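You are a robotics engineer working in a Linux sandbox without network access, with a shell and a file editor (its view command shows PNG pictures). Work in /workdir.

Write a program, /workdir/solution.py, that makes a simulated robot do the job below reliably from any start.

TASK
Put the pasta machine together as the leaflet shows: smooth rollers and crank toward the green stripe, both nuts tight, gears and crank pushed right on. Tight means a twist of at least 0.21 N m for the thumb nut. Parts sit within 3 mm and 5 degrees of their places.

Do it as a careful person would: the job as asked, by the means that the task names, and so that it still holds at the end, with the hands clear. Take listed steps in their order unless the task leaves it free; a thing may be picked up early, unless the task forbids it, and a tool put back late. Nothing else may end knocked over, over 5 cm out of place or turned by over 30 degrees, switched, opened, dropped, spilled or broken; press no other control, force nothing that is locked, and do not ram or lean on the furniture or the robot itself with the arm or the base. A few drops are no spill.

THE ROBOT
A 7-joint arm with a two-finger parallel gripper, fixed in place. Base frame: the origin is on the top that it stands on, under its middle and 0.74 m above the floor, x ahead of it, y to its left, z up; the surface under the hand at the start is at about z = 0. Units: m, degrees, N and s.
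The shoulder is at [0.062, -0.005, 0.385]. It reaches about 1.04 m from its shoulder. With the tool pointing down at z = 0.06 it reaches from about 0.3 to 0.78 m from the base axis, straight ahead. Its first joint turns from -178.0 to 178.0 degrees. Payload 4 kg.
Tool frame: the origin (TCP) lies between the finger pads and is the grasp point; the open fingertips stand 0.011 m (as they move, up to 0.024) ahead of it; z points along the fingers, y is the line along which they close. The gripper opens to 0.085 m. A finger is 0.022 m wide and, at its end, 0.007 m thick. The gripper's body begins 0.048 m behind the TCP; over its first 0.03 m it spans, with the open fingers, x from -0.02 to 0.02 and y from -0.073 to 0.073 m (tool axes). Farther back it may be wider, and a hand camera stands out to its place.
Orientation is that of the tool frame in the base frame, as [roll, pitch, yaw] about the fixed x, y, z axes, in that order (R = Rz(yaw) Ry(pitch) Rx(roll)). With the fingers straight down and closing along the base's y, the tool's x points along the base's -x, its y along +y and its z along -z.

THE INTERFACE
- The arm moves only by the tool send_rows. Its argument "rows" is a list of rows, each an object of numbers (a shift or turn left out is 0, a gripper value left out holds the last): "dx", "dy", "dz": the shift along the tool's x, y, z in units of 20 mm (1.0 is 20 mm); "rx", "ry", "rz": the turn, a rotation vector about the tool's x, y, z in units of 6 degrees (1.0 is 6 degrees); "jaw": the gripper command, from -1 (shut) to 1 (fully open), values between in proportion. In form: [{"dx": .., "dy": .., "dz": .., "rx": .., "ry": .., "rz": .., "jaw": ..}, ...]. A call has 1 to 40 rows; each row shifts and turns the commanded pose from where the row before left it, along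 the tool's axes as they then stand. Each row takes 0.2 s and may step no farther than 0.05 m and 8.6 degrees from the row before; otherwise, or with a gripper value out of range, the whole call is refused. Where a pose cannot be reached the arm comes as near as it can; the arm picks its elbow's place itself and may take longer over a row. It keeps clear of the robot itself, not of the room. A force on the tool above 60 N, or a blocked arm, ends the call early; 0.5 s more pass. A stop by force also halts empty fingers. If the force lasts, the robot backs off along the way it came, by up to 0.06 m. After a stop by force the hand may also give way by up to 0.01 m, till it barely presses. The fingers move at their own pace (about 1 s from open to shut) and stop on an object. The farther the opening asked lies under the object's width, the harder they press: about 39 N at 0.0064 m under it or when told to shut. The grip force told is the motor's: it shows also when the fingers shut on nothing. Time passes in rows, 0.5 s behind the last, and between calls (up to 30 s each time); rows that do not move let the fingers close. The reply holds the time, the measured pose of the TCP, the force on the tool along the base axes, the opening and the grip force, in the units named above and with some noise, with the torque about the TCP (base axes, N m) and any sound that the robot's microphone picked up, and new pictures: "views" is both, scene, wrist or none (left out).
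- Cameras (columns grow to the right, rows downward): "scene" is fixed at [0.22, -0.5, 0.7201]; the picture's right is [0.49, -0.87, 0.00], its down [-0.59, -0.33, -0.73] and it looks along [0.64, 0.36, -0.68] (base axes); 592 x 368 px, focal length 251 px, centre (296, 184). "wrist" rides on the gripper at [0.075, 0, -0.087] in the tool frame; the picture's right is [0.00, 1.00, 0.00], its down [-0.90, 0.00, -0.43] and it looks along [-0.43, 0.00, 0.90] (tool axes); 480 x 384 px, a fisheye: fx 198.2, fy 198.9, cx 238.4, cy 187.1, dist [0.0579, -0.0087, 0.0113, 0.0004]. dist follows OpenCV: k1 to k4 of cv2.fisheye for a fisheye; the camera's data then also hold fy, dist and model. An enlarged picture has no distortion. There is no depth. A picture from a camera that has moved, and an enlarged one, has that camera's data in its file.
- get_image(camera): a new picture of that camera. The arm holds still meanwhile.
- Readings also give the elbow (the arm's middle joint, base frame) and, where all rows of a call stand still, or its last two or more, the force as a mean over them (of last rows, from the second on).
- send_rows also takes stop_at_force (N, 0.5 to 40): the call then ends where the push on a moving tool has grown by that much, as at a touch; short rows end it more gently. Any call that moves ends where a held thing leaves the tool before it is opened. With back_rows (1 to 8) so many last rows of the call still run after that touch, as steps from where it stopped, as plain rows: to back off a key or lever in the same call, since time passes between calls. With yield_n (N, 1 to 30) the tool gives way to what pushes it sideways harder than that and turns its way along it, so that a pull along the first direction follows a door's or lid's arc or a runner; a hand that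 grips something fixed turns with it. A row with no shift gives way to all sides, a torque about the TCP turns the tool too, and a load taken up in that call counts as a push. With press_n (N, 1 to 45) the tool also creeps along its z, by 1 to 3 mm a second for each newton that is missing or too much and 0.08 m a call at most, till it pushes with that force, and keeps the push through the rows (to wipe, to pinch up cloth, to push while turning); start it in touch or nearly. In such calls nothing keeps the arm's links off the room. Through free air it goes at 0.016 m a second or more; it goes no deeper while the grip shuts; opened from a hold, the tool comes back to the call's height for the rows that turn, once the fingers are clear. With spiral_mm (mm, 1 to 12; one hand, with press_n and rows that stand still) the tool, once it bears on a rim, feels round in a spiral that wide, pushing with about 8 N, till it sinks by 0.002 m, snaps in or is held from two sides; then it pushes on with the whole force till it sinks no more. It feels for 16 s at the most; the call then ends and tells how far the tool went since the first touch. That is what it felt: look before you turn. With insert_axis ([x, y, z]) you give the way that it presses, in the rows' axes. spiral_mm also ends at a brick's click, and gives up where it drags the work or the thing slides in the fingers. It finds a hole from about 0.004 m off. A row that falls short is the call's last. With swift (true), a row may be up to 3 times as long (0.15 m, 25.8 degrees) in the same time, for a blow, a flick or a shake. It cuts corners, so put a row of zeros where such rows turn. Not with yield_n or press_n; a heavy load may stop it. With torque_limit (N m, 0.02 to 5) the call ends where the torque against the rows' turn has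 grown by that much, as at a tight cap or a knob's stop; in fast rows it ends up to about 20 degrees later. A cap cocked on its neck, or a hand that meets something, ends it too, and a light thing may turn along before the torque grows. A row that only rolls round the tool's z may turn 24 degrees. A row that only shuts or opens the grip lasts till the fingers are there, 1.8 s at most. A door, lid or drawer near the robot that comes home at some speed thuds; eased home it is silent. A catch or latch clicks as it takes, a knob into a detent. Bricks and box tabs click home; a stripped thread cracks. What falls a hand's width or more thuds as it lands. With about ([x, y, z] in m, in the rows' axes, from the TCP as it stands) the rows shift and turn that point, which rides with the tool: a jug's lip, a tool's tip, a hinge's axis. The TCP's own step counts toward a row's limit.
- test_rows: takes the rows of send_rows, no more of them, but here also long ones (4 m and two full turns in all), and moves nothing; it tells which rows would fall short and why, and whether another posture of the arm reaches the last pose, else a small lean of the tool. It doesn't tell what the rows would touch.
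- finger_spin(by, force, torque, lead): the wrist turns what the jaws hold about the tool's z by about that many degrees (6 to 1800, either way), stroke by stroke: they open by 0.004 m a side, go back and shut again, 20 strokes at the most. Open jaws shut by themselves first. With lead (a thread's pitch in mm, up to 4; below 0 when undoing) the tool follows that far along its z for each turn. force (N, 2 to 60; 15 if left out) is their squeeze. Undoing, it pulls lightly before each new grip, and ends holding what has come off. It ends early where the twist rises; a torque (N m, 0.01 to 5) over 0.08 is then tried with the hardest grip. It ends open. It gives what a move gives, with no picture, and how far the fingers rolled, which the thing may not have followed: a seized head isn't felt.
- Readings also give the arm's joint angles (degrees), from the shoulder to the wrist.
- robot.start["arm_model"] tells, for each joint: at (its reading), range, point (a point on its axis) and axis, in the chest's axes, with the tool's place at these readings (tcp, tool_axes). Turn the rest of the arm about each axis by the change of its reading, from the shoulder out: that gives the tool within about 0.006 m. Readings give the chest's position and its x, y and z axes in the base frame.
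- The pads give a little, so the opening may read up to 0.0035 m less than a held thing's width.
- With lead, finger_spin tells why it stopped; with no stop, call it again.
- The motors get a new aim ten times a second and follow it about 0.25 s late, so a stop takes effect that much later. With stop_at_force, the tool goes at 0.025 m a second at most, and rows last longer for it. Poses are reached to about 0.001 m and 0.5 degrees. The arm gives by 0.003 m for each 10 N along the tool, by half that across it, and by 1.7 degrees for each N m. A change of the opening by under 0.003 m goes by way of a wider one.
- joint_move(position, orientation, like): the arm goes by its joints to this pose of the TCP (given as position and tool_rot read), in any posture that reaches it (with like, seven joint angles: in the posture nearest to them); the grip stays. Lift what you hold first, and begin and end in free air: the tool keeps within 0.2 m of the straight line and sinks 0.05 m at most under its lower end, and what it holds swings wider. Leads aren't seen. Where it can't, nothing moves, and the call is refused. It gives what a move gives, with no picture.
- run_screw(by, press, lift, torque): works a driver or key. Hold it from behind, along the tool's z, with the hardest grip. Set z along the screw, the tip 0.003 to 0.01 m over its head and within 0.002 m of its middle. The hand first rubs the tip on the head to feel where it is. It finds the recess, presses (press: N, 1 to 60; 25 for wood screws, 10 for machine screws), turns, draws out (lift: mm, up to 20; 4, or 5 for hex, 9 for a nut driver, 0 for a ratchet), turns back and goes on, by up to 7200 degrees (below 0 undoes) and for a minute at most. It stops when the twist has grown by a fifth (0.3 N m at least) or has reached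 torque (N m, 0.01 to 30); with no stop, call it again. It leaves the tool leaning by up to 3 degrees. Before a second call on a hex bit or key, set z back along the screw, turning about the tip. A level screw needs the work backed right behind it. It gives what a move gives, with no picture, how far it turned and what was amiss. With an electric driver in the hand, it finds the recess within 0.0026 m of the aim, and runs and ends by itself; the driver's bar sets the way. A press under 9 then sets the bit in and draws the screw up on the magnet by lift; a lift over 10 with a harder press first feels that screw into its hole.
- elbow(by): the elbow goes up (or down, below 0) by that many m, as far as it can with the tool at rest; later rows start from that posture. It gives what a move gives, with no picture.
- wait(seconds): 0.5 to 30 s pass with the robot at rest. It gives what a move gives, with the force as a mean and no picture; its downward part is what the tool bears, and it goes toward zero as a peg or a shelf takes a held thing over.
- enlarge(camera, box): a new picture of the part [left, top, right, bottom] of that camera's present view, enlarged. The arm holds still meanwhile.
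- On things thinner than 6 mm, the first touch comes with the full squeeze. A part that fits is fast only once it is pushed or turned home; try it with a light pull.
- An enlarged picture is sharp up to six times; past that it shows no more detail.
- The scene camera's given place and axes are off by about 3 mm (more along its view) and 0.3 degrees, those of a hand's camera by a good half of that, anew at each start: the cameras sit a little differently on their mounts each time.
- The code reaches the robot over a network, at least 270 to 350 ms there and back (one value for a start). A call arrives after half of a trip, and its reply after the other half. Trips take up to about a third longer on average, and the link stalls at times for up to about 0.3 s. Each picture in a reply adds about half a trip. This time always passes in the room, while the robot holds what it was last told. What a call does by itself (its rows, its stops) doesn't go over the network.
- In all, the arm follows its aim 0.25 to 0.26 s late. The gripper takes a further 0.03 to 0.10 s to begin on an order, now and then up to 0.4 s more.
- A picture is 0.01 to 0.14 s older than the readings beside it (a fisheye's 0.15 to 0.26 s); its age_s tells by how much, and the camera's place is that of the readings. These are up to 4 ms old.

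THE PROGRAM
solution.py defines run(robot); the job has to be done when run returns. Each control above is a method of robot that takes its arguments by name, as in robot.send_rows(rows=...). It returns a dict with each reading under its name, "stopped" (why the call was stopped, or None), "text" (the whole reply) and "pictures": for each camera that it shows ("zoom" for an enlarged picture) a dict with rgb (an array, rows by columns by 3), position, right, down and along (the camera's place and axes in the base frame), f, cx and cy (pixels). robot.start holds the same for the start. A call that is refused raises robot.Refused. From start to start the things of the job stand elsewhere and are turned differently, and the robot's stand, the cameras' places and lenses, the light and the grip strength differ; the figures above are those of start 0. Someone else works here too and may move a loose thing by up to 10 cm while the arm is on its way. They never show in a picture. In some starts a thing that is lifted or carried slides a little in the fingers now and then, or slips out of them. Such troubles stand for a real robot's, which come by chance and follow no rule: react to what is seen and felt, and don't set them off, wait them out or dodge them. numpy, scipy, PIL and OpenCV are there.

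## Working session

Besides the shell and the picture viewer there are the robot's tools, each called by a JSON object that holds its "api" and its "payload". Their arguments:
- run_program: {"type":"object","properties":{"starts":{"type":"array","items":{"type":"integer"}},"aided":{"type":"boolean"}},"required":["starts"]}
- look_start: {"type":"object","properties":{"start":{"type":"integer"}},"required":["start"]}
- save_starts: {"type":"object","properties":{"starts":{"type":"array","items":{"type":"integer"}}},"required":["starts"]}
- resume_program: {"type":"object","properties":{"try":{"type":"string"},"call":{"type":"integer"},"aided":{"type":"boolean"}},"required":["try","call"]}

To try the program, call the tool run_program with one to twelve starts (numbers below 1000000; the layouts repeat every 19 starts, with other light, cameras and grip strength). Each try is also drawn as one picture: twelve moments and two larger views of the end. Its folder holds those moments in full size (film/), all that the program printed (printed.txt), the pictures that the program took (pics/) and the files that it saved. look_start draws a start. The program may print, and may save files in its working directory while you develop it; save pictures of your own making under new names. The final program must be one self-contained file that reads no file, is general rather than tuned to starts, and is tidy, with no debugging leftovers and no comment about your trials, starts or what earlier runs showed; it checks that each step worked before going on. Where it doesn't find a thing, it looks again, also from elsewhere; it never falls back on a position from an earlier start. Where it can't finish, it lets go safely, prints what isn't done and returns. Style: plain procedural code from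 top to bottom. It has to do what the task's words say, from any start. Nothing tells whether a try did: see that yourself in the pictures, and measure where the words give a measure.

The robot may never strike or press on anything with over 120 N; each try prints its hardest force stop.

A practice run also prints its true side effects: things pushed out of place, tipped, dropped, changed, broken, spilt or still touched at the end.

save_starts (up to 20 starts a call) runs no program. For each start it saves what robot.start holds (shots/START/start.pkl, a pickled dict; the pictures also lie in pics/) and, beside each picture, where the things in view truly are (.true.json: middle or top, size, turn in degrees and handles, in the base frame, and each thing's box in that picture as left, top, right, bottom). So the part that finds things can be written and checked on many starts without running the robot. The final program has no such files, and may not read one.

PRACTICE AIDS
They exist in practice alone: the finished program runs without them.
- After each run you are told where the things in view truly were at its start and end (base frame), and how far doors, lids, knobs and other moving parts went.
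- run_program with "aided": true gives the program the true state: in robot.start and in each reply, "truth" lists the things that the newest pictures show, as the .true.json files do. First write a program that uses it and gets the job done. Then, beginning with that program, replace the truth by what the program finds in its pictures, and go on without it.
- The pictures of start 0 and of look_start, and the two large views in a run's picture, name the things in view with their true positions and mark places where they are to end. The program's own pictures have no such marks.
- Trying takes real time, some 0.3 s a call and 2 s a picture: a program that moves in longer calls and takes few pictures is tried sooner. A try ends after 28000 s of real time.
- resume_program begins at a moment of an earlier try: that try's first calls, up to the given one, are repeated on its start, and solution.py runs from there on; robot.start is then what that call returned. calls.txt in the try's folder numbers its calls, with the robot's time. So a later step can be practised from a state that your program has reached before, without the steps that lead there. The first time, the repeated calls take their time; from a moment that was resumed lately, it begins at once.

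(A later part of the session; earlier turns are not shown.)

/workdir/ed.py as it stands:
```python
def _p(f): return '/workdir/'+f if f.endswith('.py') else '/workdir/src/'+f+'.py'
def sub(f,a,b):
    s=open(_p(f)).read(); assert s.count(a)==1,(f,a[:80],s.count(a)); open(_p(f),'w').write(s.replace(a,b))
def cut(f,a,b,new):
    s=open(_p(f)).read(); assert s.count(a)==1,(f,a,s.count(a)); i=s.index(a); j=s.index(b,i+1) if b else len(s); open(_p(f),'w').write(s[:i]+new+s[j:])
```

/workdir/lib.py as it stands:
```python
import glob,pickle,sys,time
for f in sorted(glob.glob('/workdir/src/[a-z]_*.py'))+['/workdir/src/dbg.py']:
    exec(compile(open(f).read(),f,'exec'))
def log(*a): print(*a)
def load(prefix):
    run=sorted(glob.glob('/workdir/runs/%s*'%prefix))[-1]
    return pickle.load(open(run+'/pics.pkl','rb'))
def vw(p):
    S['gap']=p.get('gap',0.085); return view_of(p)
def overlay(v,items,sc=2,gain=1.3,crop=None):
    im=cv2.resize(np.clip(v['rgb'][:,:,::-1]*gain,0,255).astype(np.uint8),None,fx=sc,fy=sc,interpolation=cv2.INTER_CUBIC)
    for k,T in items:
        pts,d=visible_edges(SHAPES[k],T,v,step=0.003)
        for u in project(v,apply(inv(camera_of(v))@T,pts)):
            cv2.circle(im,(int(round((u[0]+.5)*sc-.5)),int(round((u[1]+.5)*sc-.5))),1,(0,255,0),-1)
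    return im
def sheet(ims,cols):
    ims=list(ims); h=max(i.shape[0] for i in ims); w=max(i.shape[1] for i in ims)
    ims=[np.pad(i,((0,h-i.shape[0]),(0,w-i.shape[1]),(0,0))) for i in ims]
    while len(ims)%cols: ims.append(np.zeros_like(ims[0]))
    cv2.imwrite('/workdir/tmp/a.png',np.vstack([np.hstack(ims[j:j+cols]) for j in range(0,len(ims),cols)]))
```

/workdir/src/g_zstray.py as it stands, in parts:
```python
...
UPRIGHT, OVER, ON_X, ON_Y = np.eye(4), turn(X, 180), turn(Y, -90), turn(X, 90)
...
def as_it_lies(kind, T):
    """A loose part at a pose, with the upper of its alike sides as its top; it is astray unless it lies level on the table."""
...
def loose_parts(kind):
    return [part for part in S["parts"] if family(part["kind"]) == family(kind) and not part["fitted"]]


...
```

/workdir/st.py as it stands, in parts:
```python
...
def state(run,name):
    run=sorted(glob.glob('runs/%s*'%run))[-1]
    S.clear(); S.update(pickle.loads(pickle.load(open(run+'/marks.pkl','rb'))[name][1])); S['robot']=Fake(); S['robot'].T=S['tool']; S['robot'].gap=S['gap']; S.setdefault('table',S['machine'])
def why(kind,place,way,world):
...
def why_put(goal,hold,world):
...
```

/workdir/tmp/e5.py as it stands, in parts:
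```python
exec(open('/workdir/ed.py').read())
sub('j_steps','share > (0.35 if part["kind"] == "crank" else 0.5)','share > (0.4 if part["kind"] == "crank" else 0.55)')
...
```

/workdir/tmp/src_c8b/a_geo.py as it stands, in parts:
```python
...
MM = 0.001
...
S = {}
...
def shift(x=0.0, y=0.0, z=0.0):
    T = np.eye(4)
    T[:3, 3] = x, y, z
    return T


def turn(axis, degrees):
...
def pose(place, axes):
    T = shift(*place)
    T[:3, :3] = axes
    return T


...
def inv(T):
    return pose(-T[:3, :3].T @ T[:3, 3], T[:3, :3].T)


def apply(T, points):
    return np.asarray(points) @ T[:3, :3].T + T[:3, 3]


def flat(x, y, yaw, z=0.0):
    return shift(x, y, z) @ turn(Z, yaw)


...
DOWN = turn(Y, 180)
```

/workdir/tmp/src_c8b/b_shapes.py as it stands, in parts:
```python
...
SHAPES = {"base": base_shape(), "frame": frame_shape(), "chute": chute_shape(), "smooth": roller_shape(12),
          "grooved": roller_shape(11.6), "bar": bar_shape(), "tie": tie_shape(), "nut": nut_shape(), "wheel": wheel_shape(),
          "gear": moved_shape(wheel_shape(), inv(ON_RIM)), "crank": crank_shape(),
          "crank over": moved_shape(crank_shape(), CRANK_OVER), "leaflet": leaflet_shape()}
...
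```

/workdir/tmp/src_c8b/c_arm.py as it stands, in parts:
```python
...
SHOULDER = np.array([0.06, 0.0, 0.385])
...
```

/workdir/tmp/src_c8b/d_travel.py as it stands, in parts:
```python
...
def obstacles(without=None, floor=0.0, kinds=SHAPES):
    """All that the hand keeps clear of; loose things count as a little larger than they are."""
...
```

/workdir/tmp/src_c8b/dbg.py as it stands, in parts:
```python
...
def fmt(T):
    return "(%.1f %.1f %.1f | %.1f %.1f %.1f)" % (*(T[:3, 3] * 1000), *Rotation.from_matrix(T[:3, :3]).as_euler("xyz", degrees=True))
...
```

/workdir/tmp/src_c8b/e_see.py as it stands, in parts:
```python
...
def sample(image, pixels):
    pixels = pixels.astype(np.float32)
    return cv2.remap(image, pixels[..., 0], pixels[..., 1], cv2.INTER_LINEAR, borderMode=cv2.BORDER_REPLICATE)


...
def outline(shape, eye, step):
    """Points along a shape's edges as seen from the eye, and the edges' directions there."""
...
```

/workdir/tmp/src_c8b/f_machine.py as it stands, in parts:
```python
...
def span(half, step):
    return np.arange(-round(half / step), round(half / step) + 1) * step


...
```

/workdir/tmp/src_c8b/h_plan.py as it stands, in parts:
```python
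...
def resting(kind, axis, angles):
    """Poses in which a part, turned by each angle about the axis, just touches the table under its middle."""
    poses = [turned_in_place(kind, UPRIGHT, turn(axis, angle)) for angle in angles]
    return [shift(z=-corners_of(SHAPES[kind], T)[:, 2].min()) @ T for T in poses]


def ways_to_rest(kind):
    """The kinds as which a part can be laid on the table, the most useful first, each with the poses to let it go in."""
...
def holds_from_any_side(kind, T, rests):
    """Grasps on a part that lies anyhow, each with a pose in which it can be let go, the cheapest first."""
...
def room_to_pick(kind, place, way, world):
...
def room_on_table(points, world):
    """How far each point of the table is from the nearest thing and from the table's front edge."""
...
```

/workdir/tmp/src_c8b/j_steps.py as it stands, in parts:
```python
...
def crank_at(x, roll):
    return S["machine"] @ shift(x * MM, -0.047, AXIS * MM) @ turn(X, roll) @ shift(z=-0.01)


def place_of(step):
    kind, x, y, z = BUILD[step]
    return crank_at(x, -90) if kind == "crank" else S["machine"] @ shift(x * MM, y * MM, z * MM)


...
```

```bash
cd /workdir && cat > tmp/e1.py <<'EOF'
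exec(open('/workdir/ed.py').read())
sub('j_steps','''    return crank_at(x, -90) if kind == "crank" else S["machine"] @ shift(x * MM, y * MM, z * MM)
''','''    # The crank sits loosely on its shaft and sags by its own weight.
    sag = shift(z=0.01) @ shift(0.01) @ turn(Z, 3.3) @ shift(-0.01) @ shift(z=-0.01)
    return crank_at(x, -90) @ sag if kind == "crank" else S["machine"] @ shift(x * MM, y * MM, z * MM)
''')
EOF
python3 tmp/e1.py; cat > tmp/t1.py <<'EOF'
import sys,warnings; warnings.simplefilter("ignore"); sys.argv=['x']
exec(open('st.py').read())
state('029_start57','frame1')
print(apply(inv(S['machine'])@place_of(16),(0.039,0.035,0.01)))
fr=min(loose_parts('frame'),key=lambda p:apply(inv(S['machine']),p['pose'][:3,3])[0])
T=S['machine']@pose([-0.1244,0.0672,0.0192],Rotation.from_euler('xyz',[67.4,-85.4,118.4],degrees=True).as_matrix())
fr.update(as_it_lies('frame',T))
print('shoulder',apply(inv(S['machine']),SHOULDER))
for p in S['parts']: print(p['kind'],fmt(inv(S['machine'])@p['pose']))
world=obstacles(fr); kind='frame'
options = ways_to_rest(kind) + [(None, [rest]) for rest in resting(kind, Y, (-90, 90))]+[(None, [rest]) for rest in resting(kind, X, (-90, 90))]
for name,rests in options:
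    t=time.time()
    holds=holds_from_any_side(kind,fr['pose'],rests)
    print(name,len(holds),Counter(why(kind,fr['pose'],h,world) for h in holds[:200]).most_common(6),time.time()-t)
EOF
python3 tmp/t1.py; cat dl.py
```

```text
[ 0.1249 -0.047   0.0784]
shoulder [0.3578 0.2226 0.385 ]
base (0.0 -0.0 0.0 | 0.0 0.0 0.0)
leaflet (-76.0 160.0 0.0 | 0.0 0.0 -6.0)
nut (32.6 -120.0 0.0 | 0.0 0.0 0.0)
gear (-151.3 -62.2 0.0 | 0.0 0.0 0.0)
gear (-15.7 -197.1 0.0 | 0.0 0.0 0.0)
gear (49.5 -191.1 0.0 | 0.0 0.0 0.0)
gear (-149.1 -206.5 0.0 | 0.0 0.0 0.0)
nut (-92.6 -146.0 0.0 | 0.0 0.0 0.0)
smooth (-269.2 -126.7 0.0 | 0.0 0.0 -0.0)
smooth (-309.0 -179.1 0.0 | 0.0 0.0 175.2)
tie (-276.1 -230.0 0.0 | 0.0 0.0 177.7)
grooved (257.1 -218.4 0.0 | 0.0 0.0 177.6)
grooved (290.3 -157.7 0.0 | 0.0 0.0 178.1)
bar (-308.1 25.5 0.0 | 0.0 0.0 100.4)
crank (235.6 93.3 0.0 | 0.0 0.0 -82.3)
bar (333.0 -55.5 0.0 | 0.0 0.0 114.4)
frame (-124.4 67.2 19.2 | 67.4 -85.4 118.4)
chute (-463.6 110.2 0.0 | 0.0 0.0 87.3)
frame (193.6 8.7 0.0 | 0.0 0.0 1.5)
frame 1116 [('j5', 101), ('j57', 83), ('j45', 12), ('j457', 2), ('j56', 2)] 7.708241701126099
None 1414 [('j7', 68), ('ok', 60), ('j56', 32), ('j6', 15), ('h0-w7@[0 0 5]', 8), ('j67', 7)] 6.931933164596558
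None 0 [] 3.524759292602539
None 0 [] 3.5125887393951416
None 0 [] 3.4945950508117676
import sys
_a=sys.argv; sys.argv=['x',_a[1] if len(_a)>1 and _a[1].endswith('.py') else 'm1.py']
exec(open('dry.py').read().replace("if __name__=='__main__':\n  for i in eval","if 0:\n  for i in eval"))
sys.argv=_a
```

```bash
cd /workdir && ls 029_start57 runs/029_start57 | head -30; cat show.py; cat src/dbg.py
```

```text
runs/029_start57:
calls.txt
film
film.png
log.txt
marks.pkl
pics
pics.pkl
printed.txt
solution.py
exec(open('lib.py').read())
import fnmatch
# show.py RUN cols scale pattern... : pictures with the held part / named kind overlaid
P=load(sys.argv[1]); S['mount']=P['info']['mount']; S['machine']=P['info']['machine']
ims=[]
for pat in sys.argv[4:]:
  for n,p in P.items():
    if not fnmatch.fnmatch(n,pat) or n=='info': continue
    v=vw(p); items=[]
    if '_held' in n: items=[(p['held'],p['tool']@p['grip'])]
    if '_close' in n or '_check' in n: items=[(q['kind'],q['pose']) for q in p['parts'] if q['kind']==n.split('_')[-1]]
    im=overlay(v,items,float(sys.argv[3])); cv2.putText(im,n,(5,15),0,0.5,(0,255,255),1); ims.append(im)
sheet(ims,int(sys.argv[2]))


import pickle, time as _time
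DBG = {"pics": {}, "n": 0, "calls": 0, "t0": _time.time()}
np.set_printoptions(precision=4, suppress=True, linewidth=200)
def log(*a):
    with open("log.txt", "a") as f:
        print(*a, file=f)
def fmt(T):
    return "(%.1f %.1f %.1f | %.1f %.1f %.1f)" % (*(T[:3, 3] * 1000), *Rotation.from_matrix(T[:3, :3]).as_euler("xyz", degrees=True))
def trace(reply):
    if reply["time_s"] > 3800 and not DBG.get("late"):
        DBG["late"] = True
        raise TimeoutError
    T = inv(S["machine"]) @ S["tool"] if "machine" in S else S["tool"]
    R = S["machine"][:3, :3] if "machine" in S else np.eye(3)
    known = ("time_s", "position", "tool_rot", "contact_force", "wrist_torque", "finger_gap", "grasp_force", "joint angles", "elbow", "chest", "joints allow", "mean force")
    extra = [l for l in reply["text"].split("\n") if not l.startswith(known)]
    extra = [l.replace("the force on the tool changed by as much as was asked", "FORCE").split("; the commanded pose")[0].replace("out of reach, approached as far as the arm can", "short") for l in extra]
    log("    #%d t%.0f" % (DBG["calls"], reply["time_s"]), fmt(T @ DOWN), "F", np.round(S["force"] @ R, 1), "M", np.round(np.array(reply["wrist_torque"]) @ R, 2), "g%.1f/%.0f" % (S["gap"] * 1000, reply["grasp_force"]), "q", *np.round(S["joints"]).astype(int), *extra)
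def keep(name, pic, **more):
    if name is None:
        import sys
        f = sys._getframe(2); who = f.f_code.co_name; L = f.f_locals
        if who == "look_at_table": who = f.f_back.f_code.co_name
        name = {"rough_places": "base", "calibrate": "cal", "<listcomp>": "survey", "look_again": "again", "views_round": "round", "take": "close_", "check_grip": "held_", "seen_in_place": "check_"}.get(who, who)
        if name.endswith("_"): name += L["kind"] if "kind" in L else L["part"]["kind"]
    DBG["n"] += 1
    DBG["pics"]["%03d_%s" % (DBG["n"], name)] = dict(pic, tool=S["tool"], gap=S["gap"], grip=S.get("grip") if S.get("held") else None,
        parts=[dict(p) for p in S["parts"]], held=S["held"] and S["held"]["kind"], **more)
def dump():
    DBG["pics"]["info"] = {"mount": S["mount"], "machine": S.get("machine"), "wood": S.get("wood"), "truth": S["robot"].start.get("truth")}
    pickle.dump(DBG["pics"], open("pics.pkl", "wb"))
    pickle.dump(DBG.get("marks", {}), open("marks.pkl", "wb"))
def mark(name):
    state = {k: v for k, v in S.items() if k not in ("robot", "reply")}
    state["lens"] = {k: v for k, v in S["lens"].items() if k not in ("rgb", "tones")}
    DBG.setdefault("marks", {})[name] = (DBG["calls"], pickle.dumps(state))
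    log("== MARK", name, "call", DBG["calls"], "real %.0f" % (_time.time() - DBG["t0"]))
class Counted:
    def __init__(self, robot): self._r = robot
    def __getattr__(self, name):
        f = getattr(self._r, name)
        if name in ("start", "Refused"): return f
        def g(**k):
            DBG["calls"] += 1
            return f(**k)
        return g
def restore(robot):
    import base64
    S["robot"] = Counted(robot)
    if "RESUME" not in globals(): return None
    S.update(pickle.loads(base64.b64decode(RESUME[2]))); DBG["calls"] = RESUME[1]
    return RESUME[0]
def snap(name, point=(0, 0, 0.11), half=0.14):
    v = S["scene"]
    px = project(v, apply(inv(v["told"]), apply(S["machine"], point))); d = np.linalg.norm(apply(inv(v["told"]), apply(S["machine"], point)))
    h = half / d * v["f"][0]
    reply = S["robot"].enlarge(camera="scene", box=[int(max(px[0]-h,0)), int(max(px[1]-h,0)), int(min(px[0]+h,592)), int(min(px[1]+h,368))])
    keep(name, reply["pictures"]["zoom"], truth=reply.get("truth"))
    if "crank" in name: log("   truth", [t for t in (reply.get("truth") or []) if "crank" in str(t)])ls: cannot access '029_start57': No such file or directory
```

```bash
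cd /workdir && cat > tmp/t2.py <<'EOF'
exec(open('lib.py').read())
P=load('029_start57'); names=list(P); print([n for n in names if 'round' in n or 'mishap' in n][:14])
S['mount']=P['info']['mount']; S['machine']=P['info']['machine']
T=S['machine']@pose([-0.1244,0.0672,0.0192],Rotation.from_euler('xyz',[67.4,-85.4,118.4],degrees=True).as_matrix())
r=[n for n in names if 'round' in n][:10]
ims=[overlay(vw(P[n]),[('frame',T)],1) for n in (r[0],r[1],r[3],r[5],r[6],r[8])]
sheet(ims,3)
EOF
python3 tmp/t2.py
```

```text
['025_mishap', '026_round', '027_round', '028_round', '029_round', '030_round', '031_round', '032_round', '033_round', '034_round', '035_round', '050_mishap', '051_round', '052_round']
```

View /workdir/tmp/a.png

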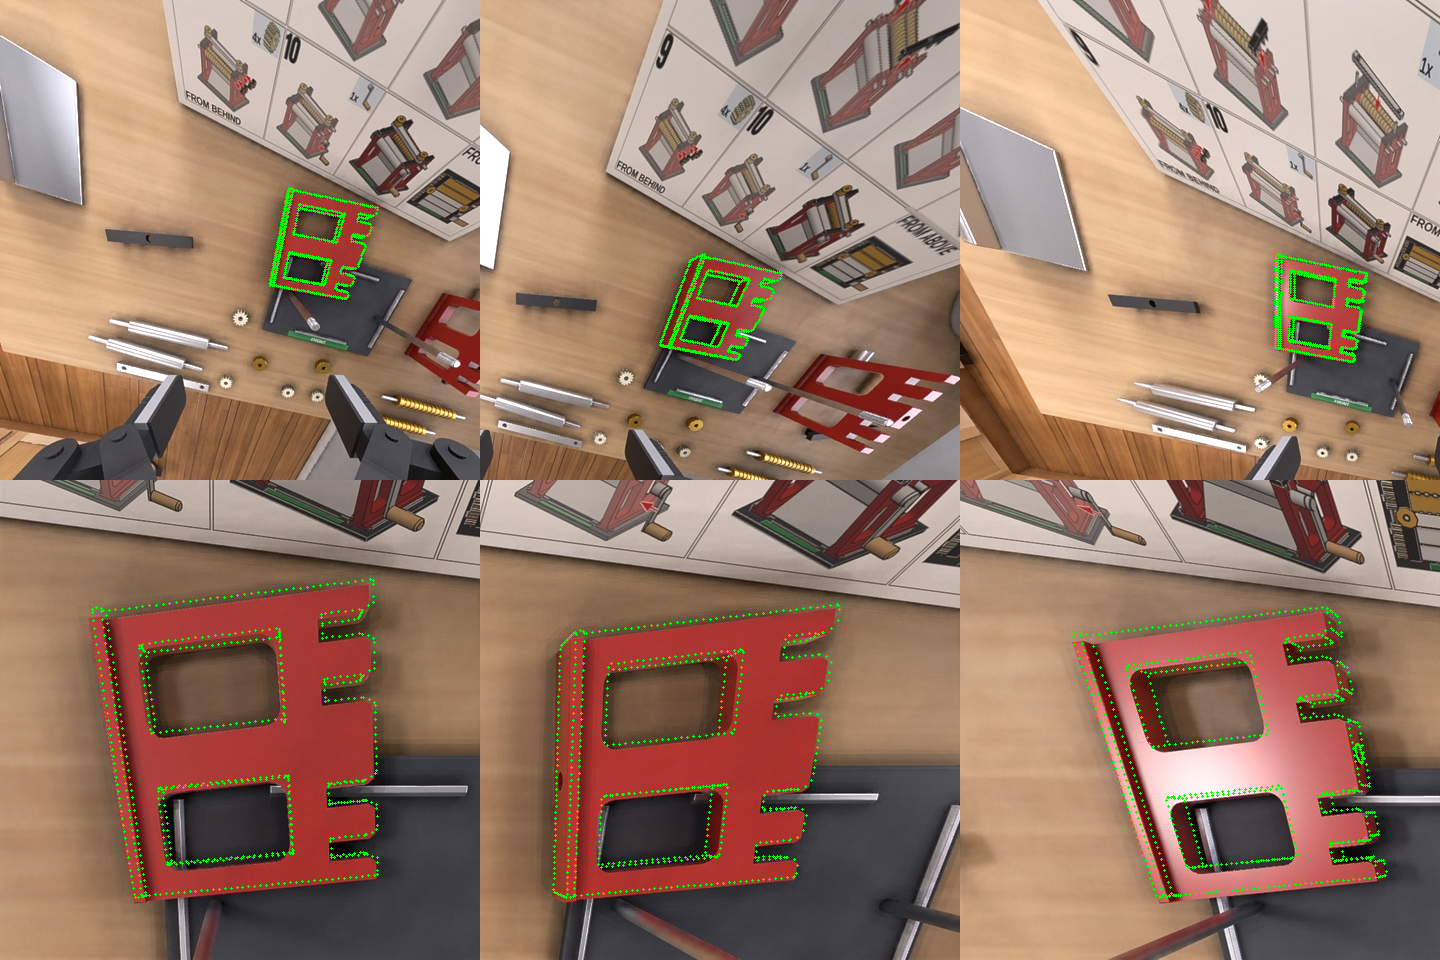

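```bash
cd /workdir && cat > tmp/t1.py <<'EOF'
import sys,warnings; warnings.simplefilter("ignore"); sys.argv=['x']
exec(open('st.py').read())
state('029_start57','frame1')
fr=min(loose_parts('frame'),key=lambda p:apply(inv(S['machine']),p['pose'][:3,3])[0])
T=S['machine']@pose([-0.1244,0.0672,0.0192],Rotation.from_euler('xyz',[67.4,-85.4,118.4],degrees=True).as_matrix())
fr.update(as_it_lies('frame',T))
world=obstacles(fr); kind='frame'; part=fr
options = ways_to_rest(kind) + [(None, [rest]) for rest in resting(kind, Y, (-90, 90))]
name,rests=options[1]
holds = holds_from_any_side(kind, part["pose"], rests)
holds = list(itertools.islice((hold for hold in holds if room_to_pick(kind, part["pose"], hold, world) >= 0.001), 40))
onward = [dict(hold, pose=rests[0] @ hold["pose"]) for hold in holds_from_any_side(kind, rests[0], options[0][1])[:10]]
for h in holds[:6]: print('hold',round(h['cost']),h['width'],fmt(inv(S['machine'])@fr['pose']@h['pose']@DOWN),fmt(h['lying']))
for h in onward[:10:2]: print('on',round(h['cost']),h['width'],fmt(h['pose']@DOWN))
x, y = np.meshgrid(span(0.55, 0.005), span(0.3, 0.005))
room = room_on_table(apply(S["table"], np.dstack([x, y, 0 * x])), world).astype(np.float32)
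rim = apply(holds[0].get("lying", UPRIGHT), outline(SHAPES[part["kind"]], Z, 0.01)[0]) * [1, 1, 0]
spots = np.stack(np.meshgrid(span(0.44, 0.02), span(0.2, 0.02), [0]), -1).reshape(-1, 3)
middles = apply(S["table"], spots); out = np.linalg.norm(middles[:, :2] - SHOULDER[:2], axis=1)
for yaw in range(0,360,30):
    points = spots[:, None] + apply(turn(Z, yaw), rim - rim.mean(0))
    least = sample(room, (points[..., :2] + [0.55, 0.3]) / 0.005).min(1)
    ok=np.nonzero((least>0.012)&(out>0.26)&(out<0.7))[0]
    print(yaw,[(tuple((spots[i,:2]*1000).round().astype(int).tolist()),round(float(out[i]),2)) for i in ok][:6],least[(out>0.26)&(out<0.7)].max())
    for i in ok[:2]:
        goal = {"pose": S["table"] @ flat(*spots[i, :2], yaw) @ shift(*-rim.mean(0)), "entry": Z * 0.03, "cost": 0}
        print('    ',Counter(why(kind,goal['pose'],w,world) for w in onward).most_common(3),Counter(why_put(goal,h,world) for h in holds).most_common(3))
cv2.imwrite('tmp/a.png',cv2.resize(np.clip(room[::-1]*3000,0,255).astype(np.uint8),None,fx=4,fy=4))
EOF
python3 tmp/t1.py
```

```text
hold 11 0.024 (-64.5 74.7 38.7 | -4.2 -1.5 5.8) (62.0 0.0 14.0 | 0.0 -90.0 0.0)
hold 11 0.024 (-63.4 74.6 36.2 | -4.2 1.5 5.6) (62.0 0.0 14.0 | 0.0 -90.0 0.0)
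hold 12 0.024 (-67.4 74.3 38.1 | -4.3 -3.1 6.0) (62.0 0.0 14.0 | 0.0 -90.0 0.0)
hold 12 0.024 (-63.0 74.8 38.3 | -4.2 2.4 5.6) (62.0 0.0 14.0 | 0.0 -90.0 0.0)
hold 12 0.024 (-63.1 74.5 35.0 | -4.3 -3.3 6.0) (62.0 0.0 14.0 | 0.0 -90.0 0.0)
hold 13 0.024 (-66.2 74.6 40.7 | -4.2 -1.4 5.8) (62.0 0.0 14.0 | 0.0 -90.0 0.0)
on 52 0.024 (-6.1 0.0 25.6 | 0.0 -43.3 0.0)
on 53 0.024 (-7.5 0.0 26.8 | 0.0 -41.6 0.0)
on 53 0.024 (-7.7 0.0 27.5 | 0.0 -42.6 0.0)
on 54 0.024 (-3.6 0.0 24.4 | 0.0 -34.6 0.0)
on 54 0.024 (-4.4 0.0 26.1 | 0.0 -46.7 0.0)
0 [] 0.0026713067
30 [] 0.00055142737
60 [] 0.0060742865
90 [] 0.0029071628
120 [] 0.002977897
150 [] 0.0062642368
180 [] 0.0032759542
210 [] 0.0022341723
240 [] 0.0067105065
270 [] 0.002806458
300 [] 0.0012184404
330 [] 0.0072385836
```

View /workdir/tmp/a.png

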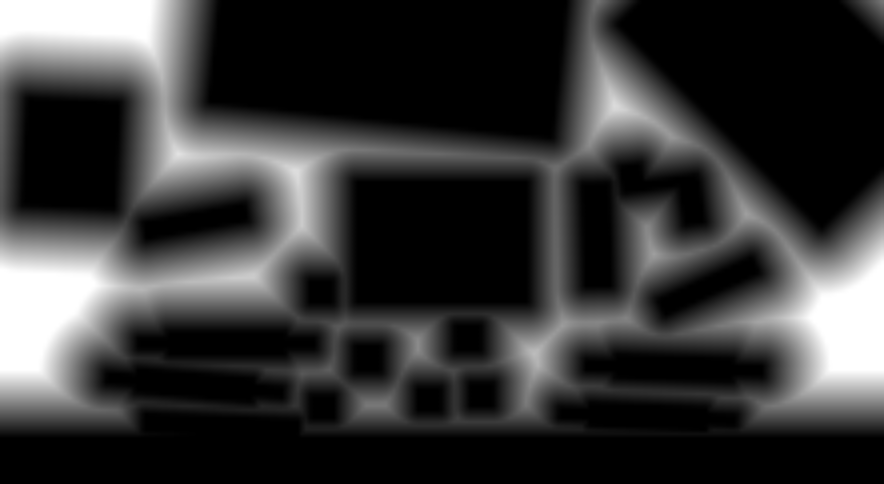

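```bash
cd /workdir && cat src/b_shapes.py
```

```text
# ---------------------------------------------------------------- shapes of the parts (written in mm)
# A shape has edges to look for (lines, rings, the sides of rods), convex solids that hide them
# and boxes that the hand keeps clear of. A part lies on its z = 0.

def new_shape():
    return {"lines": [], "rings": [], "rods": [], "solids": [], "boxes": []}


def add_lines(shape, corners, closed=True):
    corners = np.array(corners, float) * MM
    for i in range(len(corners) - (0 if closed else 1)):
        shape["lines"].append((corners[i], corners[(i + 1) % len(corners)]))


def add_ring(shape, middle, axis, radius):
    shape["rings"].append((np.array(middle) * MM, axis, radius * MM))


def add_prism(shape, profile, x):
    for end in x:
        add_lines(shape, [(end, y, z) for y, z in profile])
    for y, z in profile:
        add_lines(shape, [(x[0], y, z), (x[1], y, z)], False)


def box(x, y, z):
    return np.sort(np.array([x, y, z], float), axis=1).T * MM


def box_solid(corners):
    return np.vstack([np.eye(3), -np.eye(3)]), np.r_[corners[1], -corners[0]]


def add_block(shape, x, y, z, edges=True):
    shape["boxes"].append(box(x, y, z))
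    shape["solids"].append(box_solid(box(x, y, z)))
    if edges:
        add_prism(shape, [(y[0], z[0]), (y[1], z[0]), (y[1], z[1]), (y[0], z[1])], x)


def add_rod(shape, a, b, radius, rims=(True, True)):
    axis = unit(np.array(b, float) - a)
    for end, rim in zip((a, b), rims):
        if rim:
            add_ring(shape, end, axis, radius)
    a, b, radius = np.array(a) * MM, np.array(b) * MM, radius * MM
    shape["rods"].append((a, b, radius))
    u, v = across(axis)
    angles = np.arange(12) * np.pi / 6
    normals = np.outer(np.cos(angles), u) + np.outer(np.sin(angles), v)
    shape["solids"].append((np.vstack([normals, axis, -axis]), np.r_[normals @ a + 0.966 * radius, axis @ b, -axis @ a]))
    width = radius * (1 - np.abs(axis))
    shape["boxes"].append(np.array([np.minimum(a, b) - width, np.maximum(a, b) + width]))


def base_shape():
    shape = new_shape()
    add_block(shape, (-107, 107), (-74.7, 74.7), (0, 10), False)
    add_lines(shape, [(-107, -74.7, 10), (107, -74.7, 10), (107, 74.7, 10), (-107, 74.7, 10)])
    for side in (-1, 1):
        add_lines(shape, [(60 * side, -62.5, 10.2), (60 * side, -73, 10.2)], False)
        add_rod(shape, (80 * side, 0, 10), (80 * side, 0, 168.8), 4, (False, False))
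        add_ring(shape, (80 * side, 0, 169.8), Z, 3)
    return shape


def frame_shape():
    shape = new_shape()
    profile = [(-62, 5), (-62, 124)]
    for y in (-47, -22, 22, 47):
        profile += [(y - 6.8, 124), (y - 4.55, 119), (y - 4.55, 101), (y + 4.55, 101), (y + 4.55, 119), (y + 6.8, 124)]
    add_prism(shape, profile + [(62, 124), (62, 5)], (-8, 8))
    add_ring(shape, (0, 0, 124), Z, 4.55)
    add_block(shape, (-14, 14), (-62, 62), (0, 4))
    for y, z in (((-62, 62), (0, 18)), ((-62, 62), (82, 101)), ((-62, -48), (18, 82)), ((-12, 12), (18, 82)), ((48, 62), (18, 82))):
        add_block(shape, (-8, 8), y, z, False)
    for side in (-1, 1):
        add_prism(shape, [(12 * side, 18), (48 * side, 18), (48 * side, 82), (12 * side, 82)], (-8, 8))
    for y in ((-62, -51.6), (-42.4, -26.6), (-17.4, 17.4), (26.6, 42.4), (51.6, 62)):
        add_block(shape, (-8, 8), y, (101, 124), False)
    return shape


def chute_shape():
    shape = new_shape()
    add_prism(shape, [(-55, 0), (-55, 4), (-6, 42), (-6, 62), (6, 62), (6, 42), (55, 4), (55, 0)], (-64, 64))
    add_block(shape, (-64, 64), (-6, 6), (0, 62), False)
    slope = unit(np.array([0, 38, 49]))
    depth = slope @ [0, 55, 4]
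    shape["solids"].append((np.array([slope, slope * [1, -1, 1], X, -X, -Z]), np.array([depth, depth, 64, 64, 0]) * MM))
    shape["boxes"] += [box((-64, 64), (-y, y), (0, z)) for y, z in ((55, 17), (38, 30), (22, 42))]
    return shape


def roller_shape(radius):
    shape = new_shape()
    add_rod(shape, (-71, 0, 12), (71, 0, 12), radius)
    for side in (-1, 1):
        add_rod(shape, (71 * side, 0, 12), (108 * side, 0, 12), 4, (False, True))
    return shape


def bar_shape():
    shape = new_shape()
    add_block(shape, (-8, 8), (-62, 62), (13.5, 22.5))
    add_ring(shape, (0, 0, 22.5), Z, 4.85)
    for y in (-47, -22, 22, 47):
        add_block(shape, (-8, 8), (y - 3.8, y + 3.8), (0, 13.5))
    return shape


def tie_shape():
    shape = new_shape()
    add_block(shape, (-94, 94), (-9, 9), (0, 10))
    for side in (-1, 1):
        add_ring(shape, (80 * side, 0, 10), Z, 4.8)
    return shape


def nut_shape():
    shape = new_shape()
    add_rod(shape, (0, 0, 0), (0, 0, 14), 13.7)
    for z in (0, 14):
        add_ring(shape, (0, 0, z), Z, 4.3)
    return shape


def moved_shape(shape, T):
    """A shape in other axes, which must lie square to its own."""
    R = T[:3, :3]
    return {"lines": [apply(T, line) for line in shape["lines"]],
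            "rings": [(apply(T, middle), R @ axis, radius) for middle, axis, radius in shape["rings"]],
            "rods": [(apply(T, a), apply(T, b), radius) for a, b, radius in shape["rods"]],
            "solids": [(normals @ R.T, offsets + normals @ R.T @ T[:3, 3]) for normals, offsets in shape["solids"]],
            "boxes": [np.sort(apply(T, corners), axis=0) for corners in shape["boxes"]]}


def wheel_shape(spin=None):
    """A gear that stands on its rim: plain, or with its teeth turned by so many degrees."""
    shape = new_shape()
    add_rod(shape, (-7, 0, 12), (7, 0, 12), 13 if spin is None else 11, (spin is None,) * 2)
    shape["boxes"] = [box((-7, 7), (-12, 12), (0, 24))]
    for side in (-1, 1):
        add_ring(shape, (7 * side, 0, 12), X, 4.3)
    if spin is not None:
        shape["rods"] = []
        teeth = [shift(z=0.012) @ turn(X, spin + k * 360 / 14) for k in range(14)]
        flanks = np.array([(0, 10.7, -1.4), (0, 13.4, -0.8), (0, 13.4, 0.8), (0, 10.7, 1.4)]) * MM
        add_prism(shape, np.vstack([apply(T, flanks) for T in teeth])[:, 1:] / MM, (-7, 7))
        tooth = dict(new_shape(), solids=[box_solid(box((-7, 7), (0, 13.4), (-1, 1)))])
        shape["solids"] += [moved_shape(tooth, T)["solids"][0] for T in teeth]
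    return shape


def crank_shape():
    shape = new_shape()
    add_rod(shape, (0, 0, 10), (28, 0, 10), 10)
    add_block(shape, (23, 28), (8, 78), (3.5, 16.5))
    add_rod(shape, (28.5, 70, 10), (74.3, 70, 10), 9.9)
    add_ring(shape, (78, 70, 10), X, 7)
    shape["boxes"][-1][1, 0] = 0.078
    return shape


def leaflet_shape():
    shape = new_shape()
    add_lines(shape, [(-210, 60, 110), (-210, 0, 2), (210, 0, 2), (210, 60, 110)], False)
    levels = (0, 36, 54, 72, 90, 108, 126, 144, 180, 216, 252, 288)
    shape["boxes"] += [box((-213, 213), (0.52 * low - 5, 230), (low, high)) for low, high in zip(levels, levels[1:])]
    return shape


ON_RIM = shift(z=0.012) @ turn(Y, 90) @ shift(z=-0.007)
CRANK_OVER = shift(z=0.01) @ turn(X, 180) @ shift(z=-0.01)
OTHER_WAY_UP = {"wheel": ON_RIM, "crank over": CRANK_OVER}
SHAPES = {"base": base_shape(), "frame": frame_shape(), "chute": chute_shape(), "smooth": roller_shape(12),
          "grooved": roller_shape(11.6), "bar": bar_shape(), "tie": tie_shape(), "nut": nut_shape(), "wheel": wheel_shape(),
          "gear": moved_shape(wheel_shape(), inv(ON_RIM)), "crank": crank_shape(),
          "crank over": moved_shape(crank_shape(), CRANK_OVER), "leaflet": leaflet_shape()}
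NAMES = {"frame": "side frame", "chute": "chute", "smooth": "smooth roller", "grooved": "grooved roller", "bar": "bearing bar",
         "tie": "tie bar", "nut": "thumb nut", "gear": "gear", "crank": "crank"}
TEETH = {"wheel": [wheel_shape(spin) for spin in np.arange(0, 25, 1.5)]}
TEETH["gear"] = [moved_shape(shape, inv(ON_RIM)) for shape in TEETH["wheel"]]


def fingertip(gap):
    """How far the fingertips stand ahead of the tool's origin."""
    return 0.011 + 0.057 * (np.sqrt(1 - ((gap / 2 - 0.0053) / 0.057) ** 2) - 0.76)


def finger_boxes(gap):
    tip, half = fingertip(gap) / MM, gap / 2 / MM
    boxes = []
    for side in (-1, 1):
        boxes += [box((-11, 11), (side * half, side * (half + 7)), (tip - 38, tip)),
                  box((-8, 8), (side * half, side * (half + 14)), (tip - 40, tip - 6)),
                  box((-15, 15), (side * half, side * (half + 31)), (tip - 62, tip - 38)),
                  box((-20, 20), (side * min(half, 15), side * min(half + 42, 75)), (-52, tip - 60))]
    return boxes


def hand_boxes(gap):
    wide = min(58 + gap / 3 / MM, 75)
    return finger_boxes(gap) + [box((-20, 20), (-wide, wide), (-98, -48)), box((-40, 40), (-44, 44), (-150, -96)),
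                                box((-57, -33), (-35, 35), (-123, -83)), box((62, 99), (-15, 15), (-118, -81)),
                                box((30, 88), (-47, 47), (-200, -128)), box((-48, 48), (-48, 48), (-360, -150))]


def placed(T, boxes):
    """Boxes as middles, axes and half sizes in the base frame."""
    boxes = np.array(boxes)
    return apply(T, boxes.mean(1)), np.tile(T[:3, :3].T, (len(boxes), 1, 1)), (boxes[:, 1] - boxes[:, 0]) / 2


def joined(groups):
    return tuple(np.concatenate(items) for items in zip(*groups))


def clearance(first, second):
    """The least gap between two sets of placed boxes (by separating axes); below 0 they overlap."""
    reach = np.linalg.norm(first[2], axis=1)[:, None] + np.linalg.norm(second[2], axis=1)
    i, j = np.nonzero(np.linalg.norm(first[0][:, None] - second[0], axis=2) < reach + 0.04)
    if not len(i):
        return 0.04
    a, b = first[1][i], second[1][j]
    mixed = np.cross(a[:, :, None], b[:, None]).reshape(-1, 9, 3)
    axes = np.concatenate([a, b, unit(mixed + 1e-9 * a[:, :1])], axis=1)
    gaps = np.abs(np.einsum("nkd,nd->nk", axes, first[0][i] - second[0][j]))
    gaps -= np.einsum("nke,ne->nk", np.abs(axes @ a.transpose(0, 2, 1)), first[2][i])
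    gaps -= np.einsum("nke,ne->nk", np.abs(axes @ b.transpose(0, 2, 1)), second[2][j])
    return min(gaps.max(1).min(), 0.04)
```

```bash
cd /workdir && cat tmp/tmove.py; cat dry.py | head -90; grep -h "   moved " runs/02[5-9]*/log.txt | cut -c1-160 | head -40
```

```text
exec(open('st.py').read())
import copy
names=[n for n,f in STEPS]
runs=[r[5:] for r in sorted(glob.glob('runs/02[37]_*'))][int(sys.argv[1])::2]
for stepname in sys.argv[2].split(','):
  k=names.index(stepname)-1; kind=BUILD[k][0]; bad=[]; n=0
  for r in runs:
    for seed in range(int(sys.argv[3])):
        try: state(r,stepname)
        except KeyError: break
        S['robot'].last=0.03; S['held']=None
        rng=np.random.default_rng(seed*1000+int(r[-2:])); M=S['machine']
        ps=loose_parts(kind)
        if not ps or any(p['astray'] for p in S['parts']): break
        p=ps[rng.integers(len(ps))]
        for t in range(100):
            a=rng.uniform(0,6.28); d=rng.uniform(0.05,0.1); T=shift(d*np.cos(a),d*np.sin(a))@p['pose']@turn(Z,rng.uniform(-60,60)*(seed%2))
            m=apply(inv(M),corners_of(SHAPES[p['kind']],T))
            if m[:,1].min()>-0.25 and abs(m[:,0]).max()<0.58 and clearance(footprint(p['kind'],T),joined([placed(np.eye(4),STAND)]+[footprint(q['kind'],q['pose']) for q in S['parts'] if q is not p]))>0.01: break
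        else: continue
        p['pose']=T; OUT.clear(); n+=1
        try: build_step(k)
        except (Trouble,RuntimeError) as e:
            bad.append((r[-2:],seed)); print(' ',stepname,r[-2:],seed,fmt(inv(M)@T),'r %.2f'%np.linalg.norm(T[:2,3]-SHOULDER[:2]),str(e),flush=True)
            pickle.dump({k:v for k,v in S.items() if k!='robot'},open('tmp/bad_%s_%s_%d.pkl'%(stepname,r[-2:],seed),'wb'))
  print(stepname,n,'tried',len(bad),'bad',flush=True)
# dry run of the planner: no physics, no pictures.  python3 dry.py MAINS layouts [seed]
exec(open('tdet.py').read().split("if __name__")[0])
for f in sys.argv[1].split(','): exec(compile(open(f).read(),f,'exec'))
LAY=pickle.load(open('tmp/layouts.pkl','rb'))
KNOWN=[(470.5,-95.5,135),(540.7,-95.5,135),(540.7,95.5,45),(470.5,95.5,45),(540.5,166.5,45),(450,115,180),(450,315,180),(505.5,-60.3,135)]
OUT=[]
VERB='-v' in sys.argv
def log(*a):
    s=' '.join(str(x) for x in a)
    if VERB: print(s)
    elif s.startswith(('stage','TROUBLE','stand None')): OUT.append(s)
def trace(r): pass
def snap(*a,**k): pass
class Fake:
    class Refused(Exception): pass
    def __init__(s): s.T=flat(0.36,0.25,0,0.33)@DOWN; s.gap=s.last=0.085; s.t=0; s.calls=0
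    def reply(s,stopped=None):
        q=joints_for(s.T,40); s.calls+=1; s.t+=0.9
        if q is None: OUT.append('unreachable'); q=np.zeros(7)
        return {'position':s.T[:3,3].copy(),'tool_rot':Rotation.from_matrix(s.T[:3,:3]).as_euler('xyz',degrees=True),'finger_gap':s.gap,'contact_force':[0,0,0],'wrist_torque':[0,0,0],'joint angles':q,'stopped':stopped,'text':''}
    def send_rows(s,rows,**o):
        for r in rows:
            d=np.array([r.get(k,0) for k in('dx','dy','dz')])*0.02
            s.T=s.T@twist(np.r_[d,np.radians(6)*np.array([r.get(k,0) for k in('rx','ry','rz')])])
            s.t+=max(0.2,np.linalg.norm(d)/0.025 if 'stop_at_force' in o else 0)
            if 'jaw' in r:
                s.gap=(r['jaw']+1)*0.0425; s.t+=0.6
                if r['jaw']==-1: s.gap=max(s.last-OPEN,0)
                s.last=s.gap
        return s.reply()
    def elbow(s,by): return s.reply()
    def joint_move(s,position,orientation,like): s.T=pose(position,Rotation.from_euler('xyz',orientation,degrees=True).as_matrix()); OUT.append('JOINTMOVE'); return s.reply()
    def finger_spin(s,**k): s.gap=0.042; return s.reply('the twist at the wrist rose to the torque asked for')
def photograph(*a,**k): S['robot'].t+=1; return {}
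def refine(part,*a,**k): S['aim']=part; return 0.9
def fit_close(kind,T,*a): S["aim"]={"kind":kind}; return T,0.9
def seen_in_place(part): return True
def locate_machine(): pass
def recover(mishap): raise RuntimeError(str(mishap))
def find_again(*a): raise Trouble('find_again')
_push=push_home
def push_home(*a): _push(*a); return True
_spin=tighten
def tighten(*a): S['robot'].z=a[1][2,3]; return _spin(*a)
def check_grip(): S['robot'].t+=1; return False
def look_again(part):
    return look_at_table(middle_of(part)*[1,1,0],0.19,0.38)
def survey(*a): OUT.append('SURVEY')
def layout(i,seed=0):
    M,P=LAY[i]; M=min((flat(x*MM,y*MM,a) for x,y,a in KNOWN),key=lambda K:apart(K,M)[0]+apart(K,M)[1]/100)
    S.clear(); S.update(held=None,mount=np.zeros(6),machine=M,table=M,robot=Fake())
    S['parts']=[{'kind':'base','pose':M,'fitted':True},{'kind':'leaflet','pose':M@shift(y=0.2),'fitted':False}]+[{'kind':k,'pose':T,'fitted':False} for k,T in P]
    rng=np.random.default_rng(seed*100+i)
    def free(kind,T,skip=None,gap=0.02):
        m=apply(inv(M),corners_of(SHAPES[kind],T))
        return m[:,1].min()>-0.25 and clearance(footprint(kind,T),joined([placed(np.eye(4),STAND)]+[footprint(p['kind'],p['pose']) for p in S['parts'] if p is not skip]))>gap
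    for k in range(300):
        if (k or not seed) and clearance(footprint('leaflet',S['parts'][1]['pose']),joined([footprint(p['kind'],p['pose']) for p in S['parts'][2:]]))>0.005: break
        S['parts'][1]['pose']=M@shift(rng.uniform(-0.12,0.1),rng.uniform(0.15,0.24))@turn(Z,rng.uniform(-8,8))
    while True:
        T=M@shift(rng.uniform(-0.25,0.25),rng.uniform(-0.22,0.1))
        if free('nut',T): break
    S['parts'].append({'kind':'nut','pose':T,'fitted':False})
    if seed:
        for p in [S['parts'][j] for j in rng.permutation(np.arange(2,len(S['parts'])))[:5]]:
            for k in range(50):
                a=rng.uniform(0,6.28); r=rng.uniform(0.03,0.1); T=shift(r*np.cos(a),r*np.sin(a))@p['pose']@turn(Z,rng.uniform(-15,15))
                if free(p['kind'],T,p,0.015): p['pose']=T; break
    for p in S['parts']: p['astray']=False
    note(S['robot'].reply())
if __name__=='__main__':
  for i in eval(sys.argv[2]):
    layout(i,int(sys.argv[3]) if len(sys.argv)>3 and sys.argv[3].isdigit() else 0); OUT.clear(); t=time.time(); res=[]
    for name,step in STEPS[1:-1]:
        n=len(OUT); t1=time.time()
        try: step()
        except (Trouble,RuntimeError) as e: OUT.append('TROUBLE %s'%e); S['held']=None
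        if len(OUT)>n: res.append(name+': '+'; '.join(dict.fromkeys(o if VERB else (o[:6]+o.split()[1]+(' None' if o.endswith('None') else '') if o.startswith('stage') else o) for o in OUT[n:])))
        if time.time()-t1>8: res.append('%s slow %.0f'%(name,time.time()-t1))
    print(i,'cpu %.0f sim %.0f calls %d'%(time.time()-t,S['robot'].t,S['robot'].calls),' | '.join(res),flush=True)
   moved chute [(np.float64(0.5073857307434082), '(231.8 -331.8 0.0 | 0.0 0.0 -165.0)')]
   moved bar [(np.float64(0.6501257419586182), '(598.8 396.2 0.0 | 0.0 0.0 70.1)')]
   moved chute [(np.float64(0.6749870777130127), '(588.1 -513.9 0.0 | 0.0 0.0 160.1)')]
   moved grooved [(np.float64(0.7468698024749756), '(449.1 195.0 0.0 | 0.0 0.0 -165.2)')]
   moved chute [(np.float64(0.5809638500213623), '(176.6 -182.6 0.0 | 0.0 0.0 145.2)')]
   moved gear [(np.float64(0.8211185336112976), '(572.3 -67.2 0.0 | 0.0 0.0 45.2)')]
   moved bar []
   moved bar []
   moved bar []
   moved bar []
   moved bar []
   moved bar []
   moved bar []
   moved bar []
   moved bar []
   moved bar []
   moved bar []
   moved bar []
   moved bar []
   moved bar []
   moved bar []
   moved bar []
   moved bar []
   moved bar []
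   moved bar []
   moved bar []
   moved bar []
   moved bar []
   moved bar []
   moved bar []
   moved bar []
   moved bar []
   moved bar []
   moved bar []
   moved bar []
   moved bar []
   moved bar []
   moved bar []
   moved bar []
   moved bar []
```

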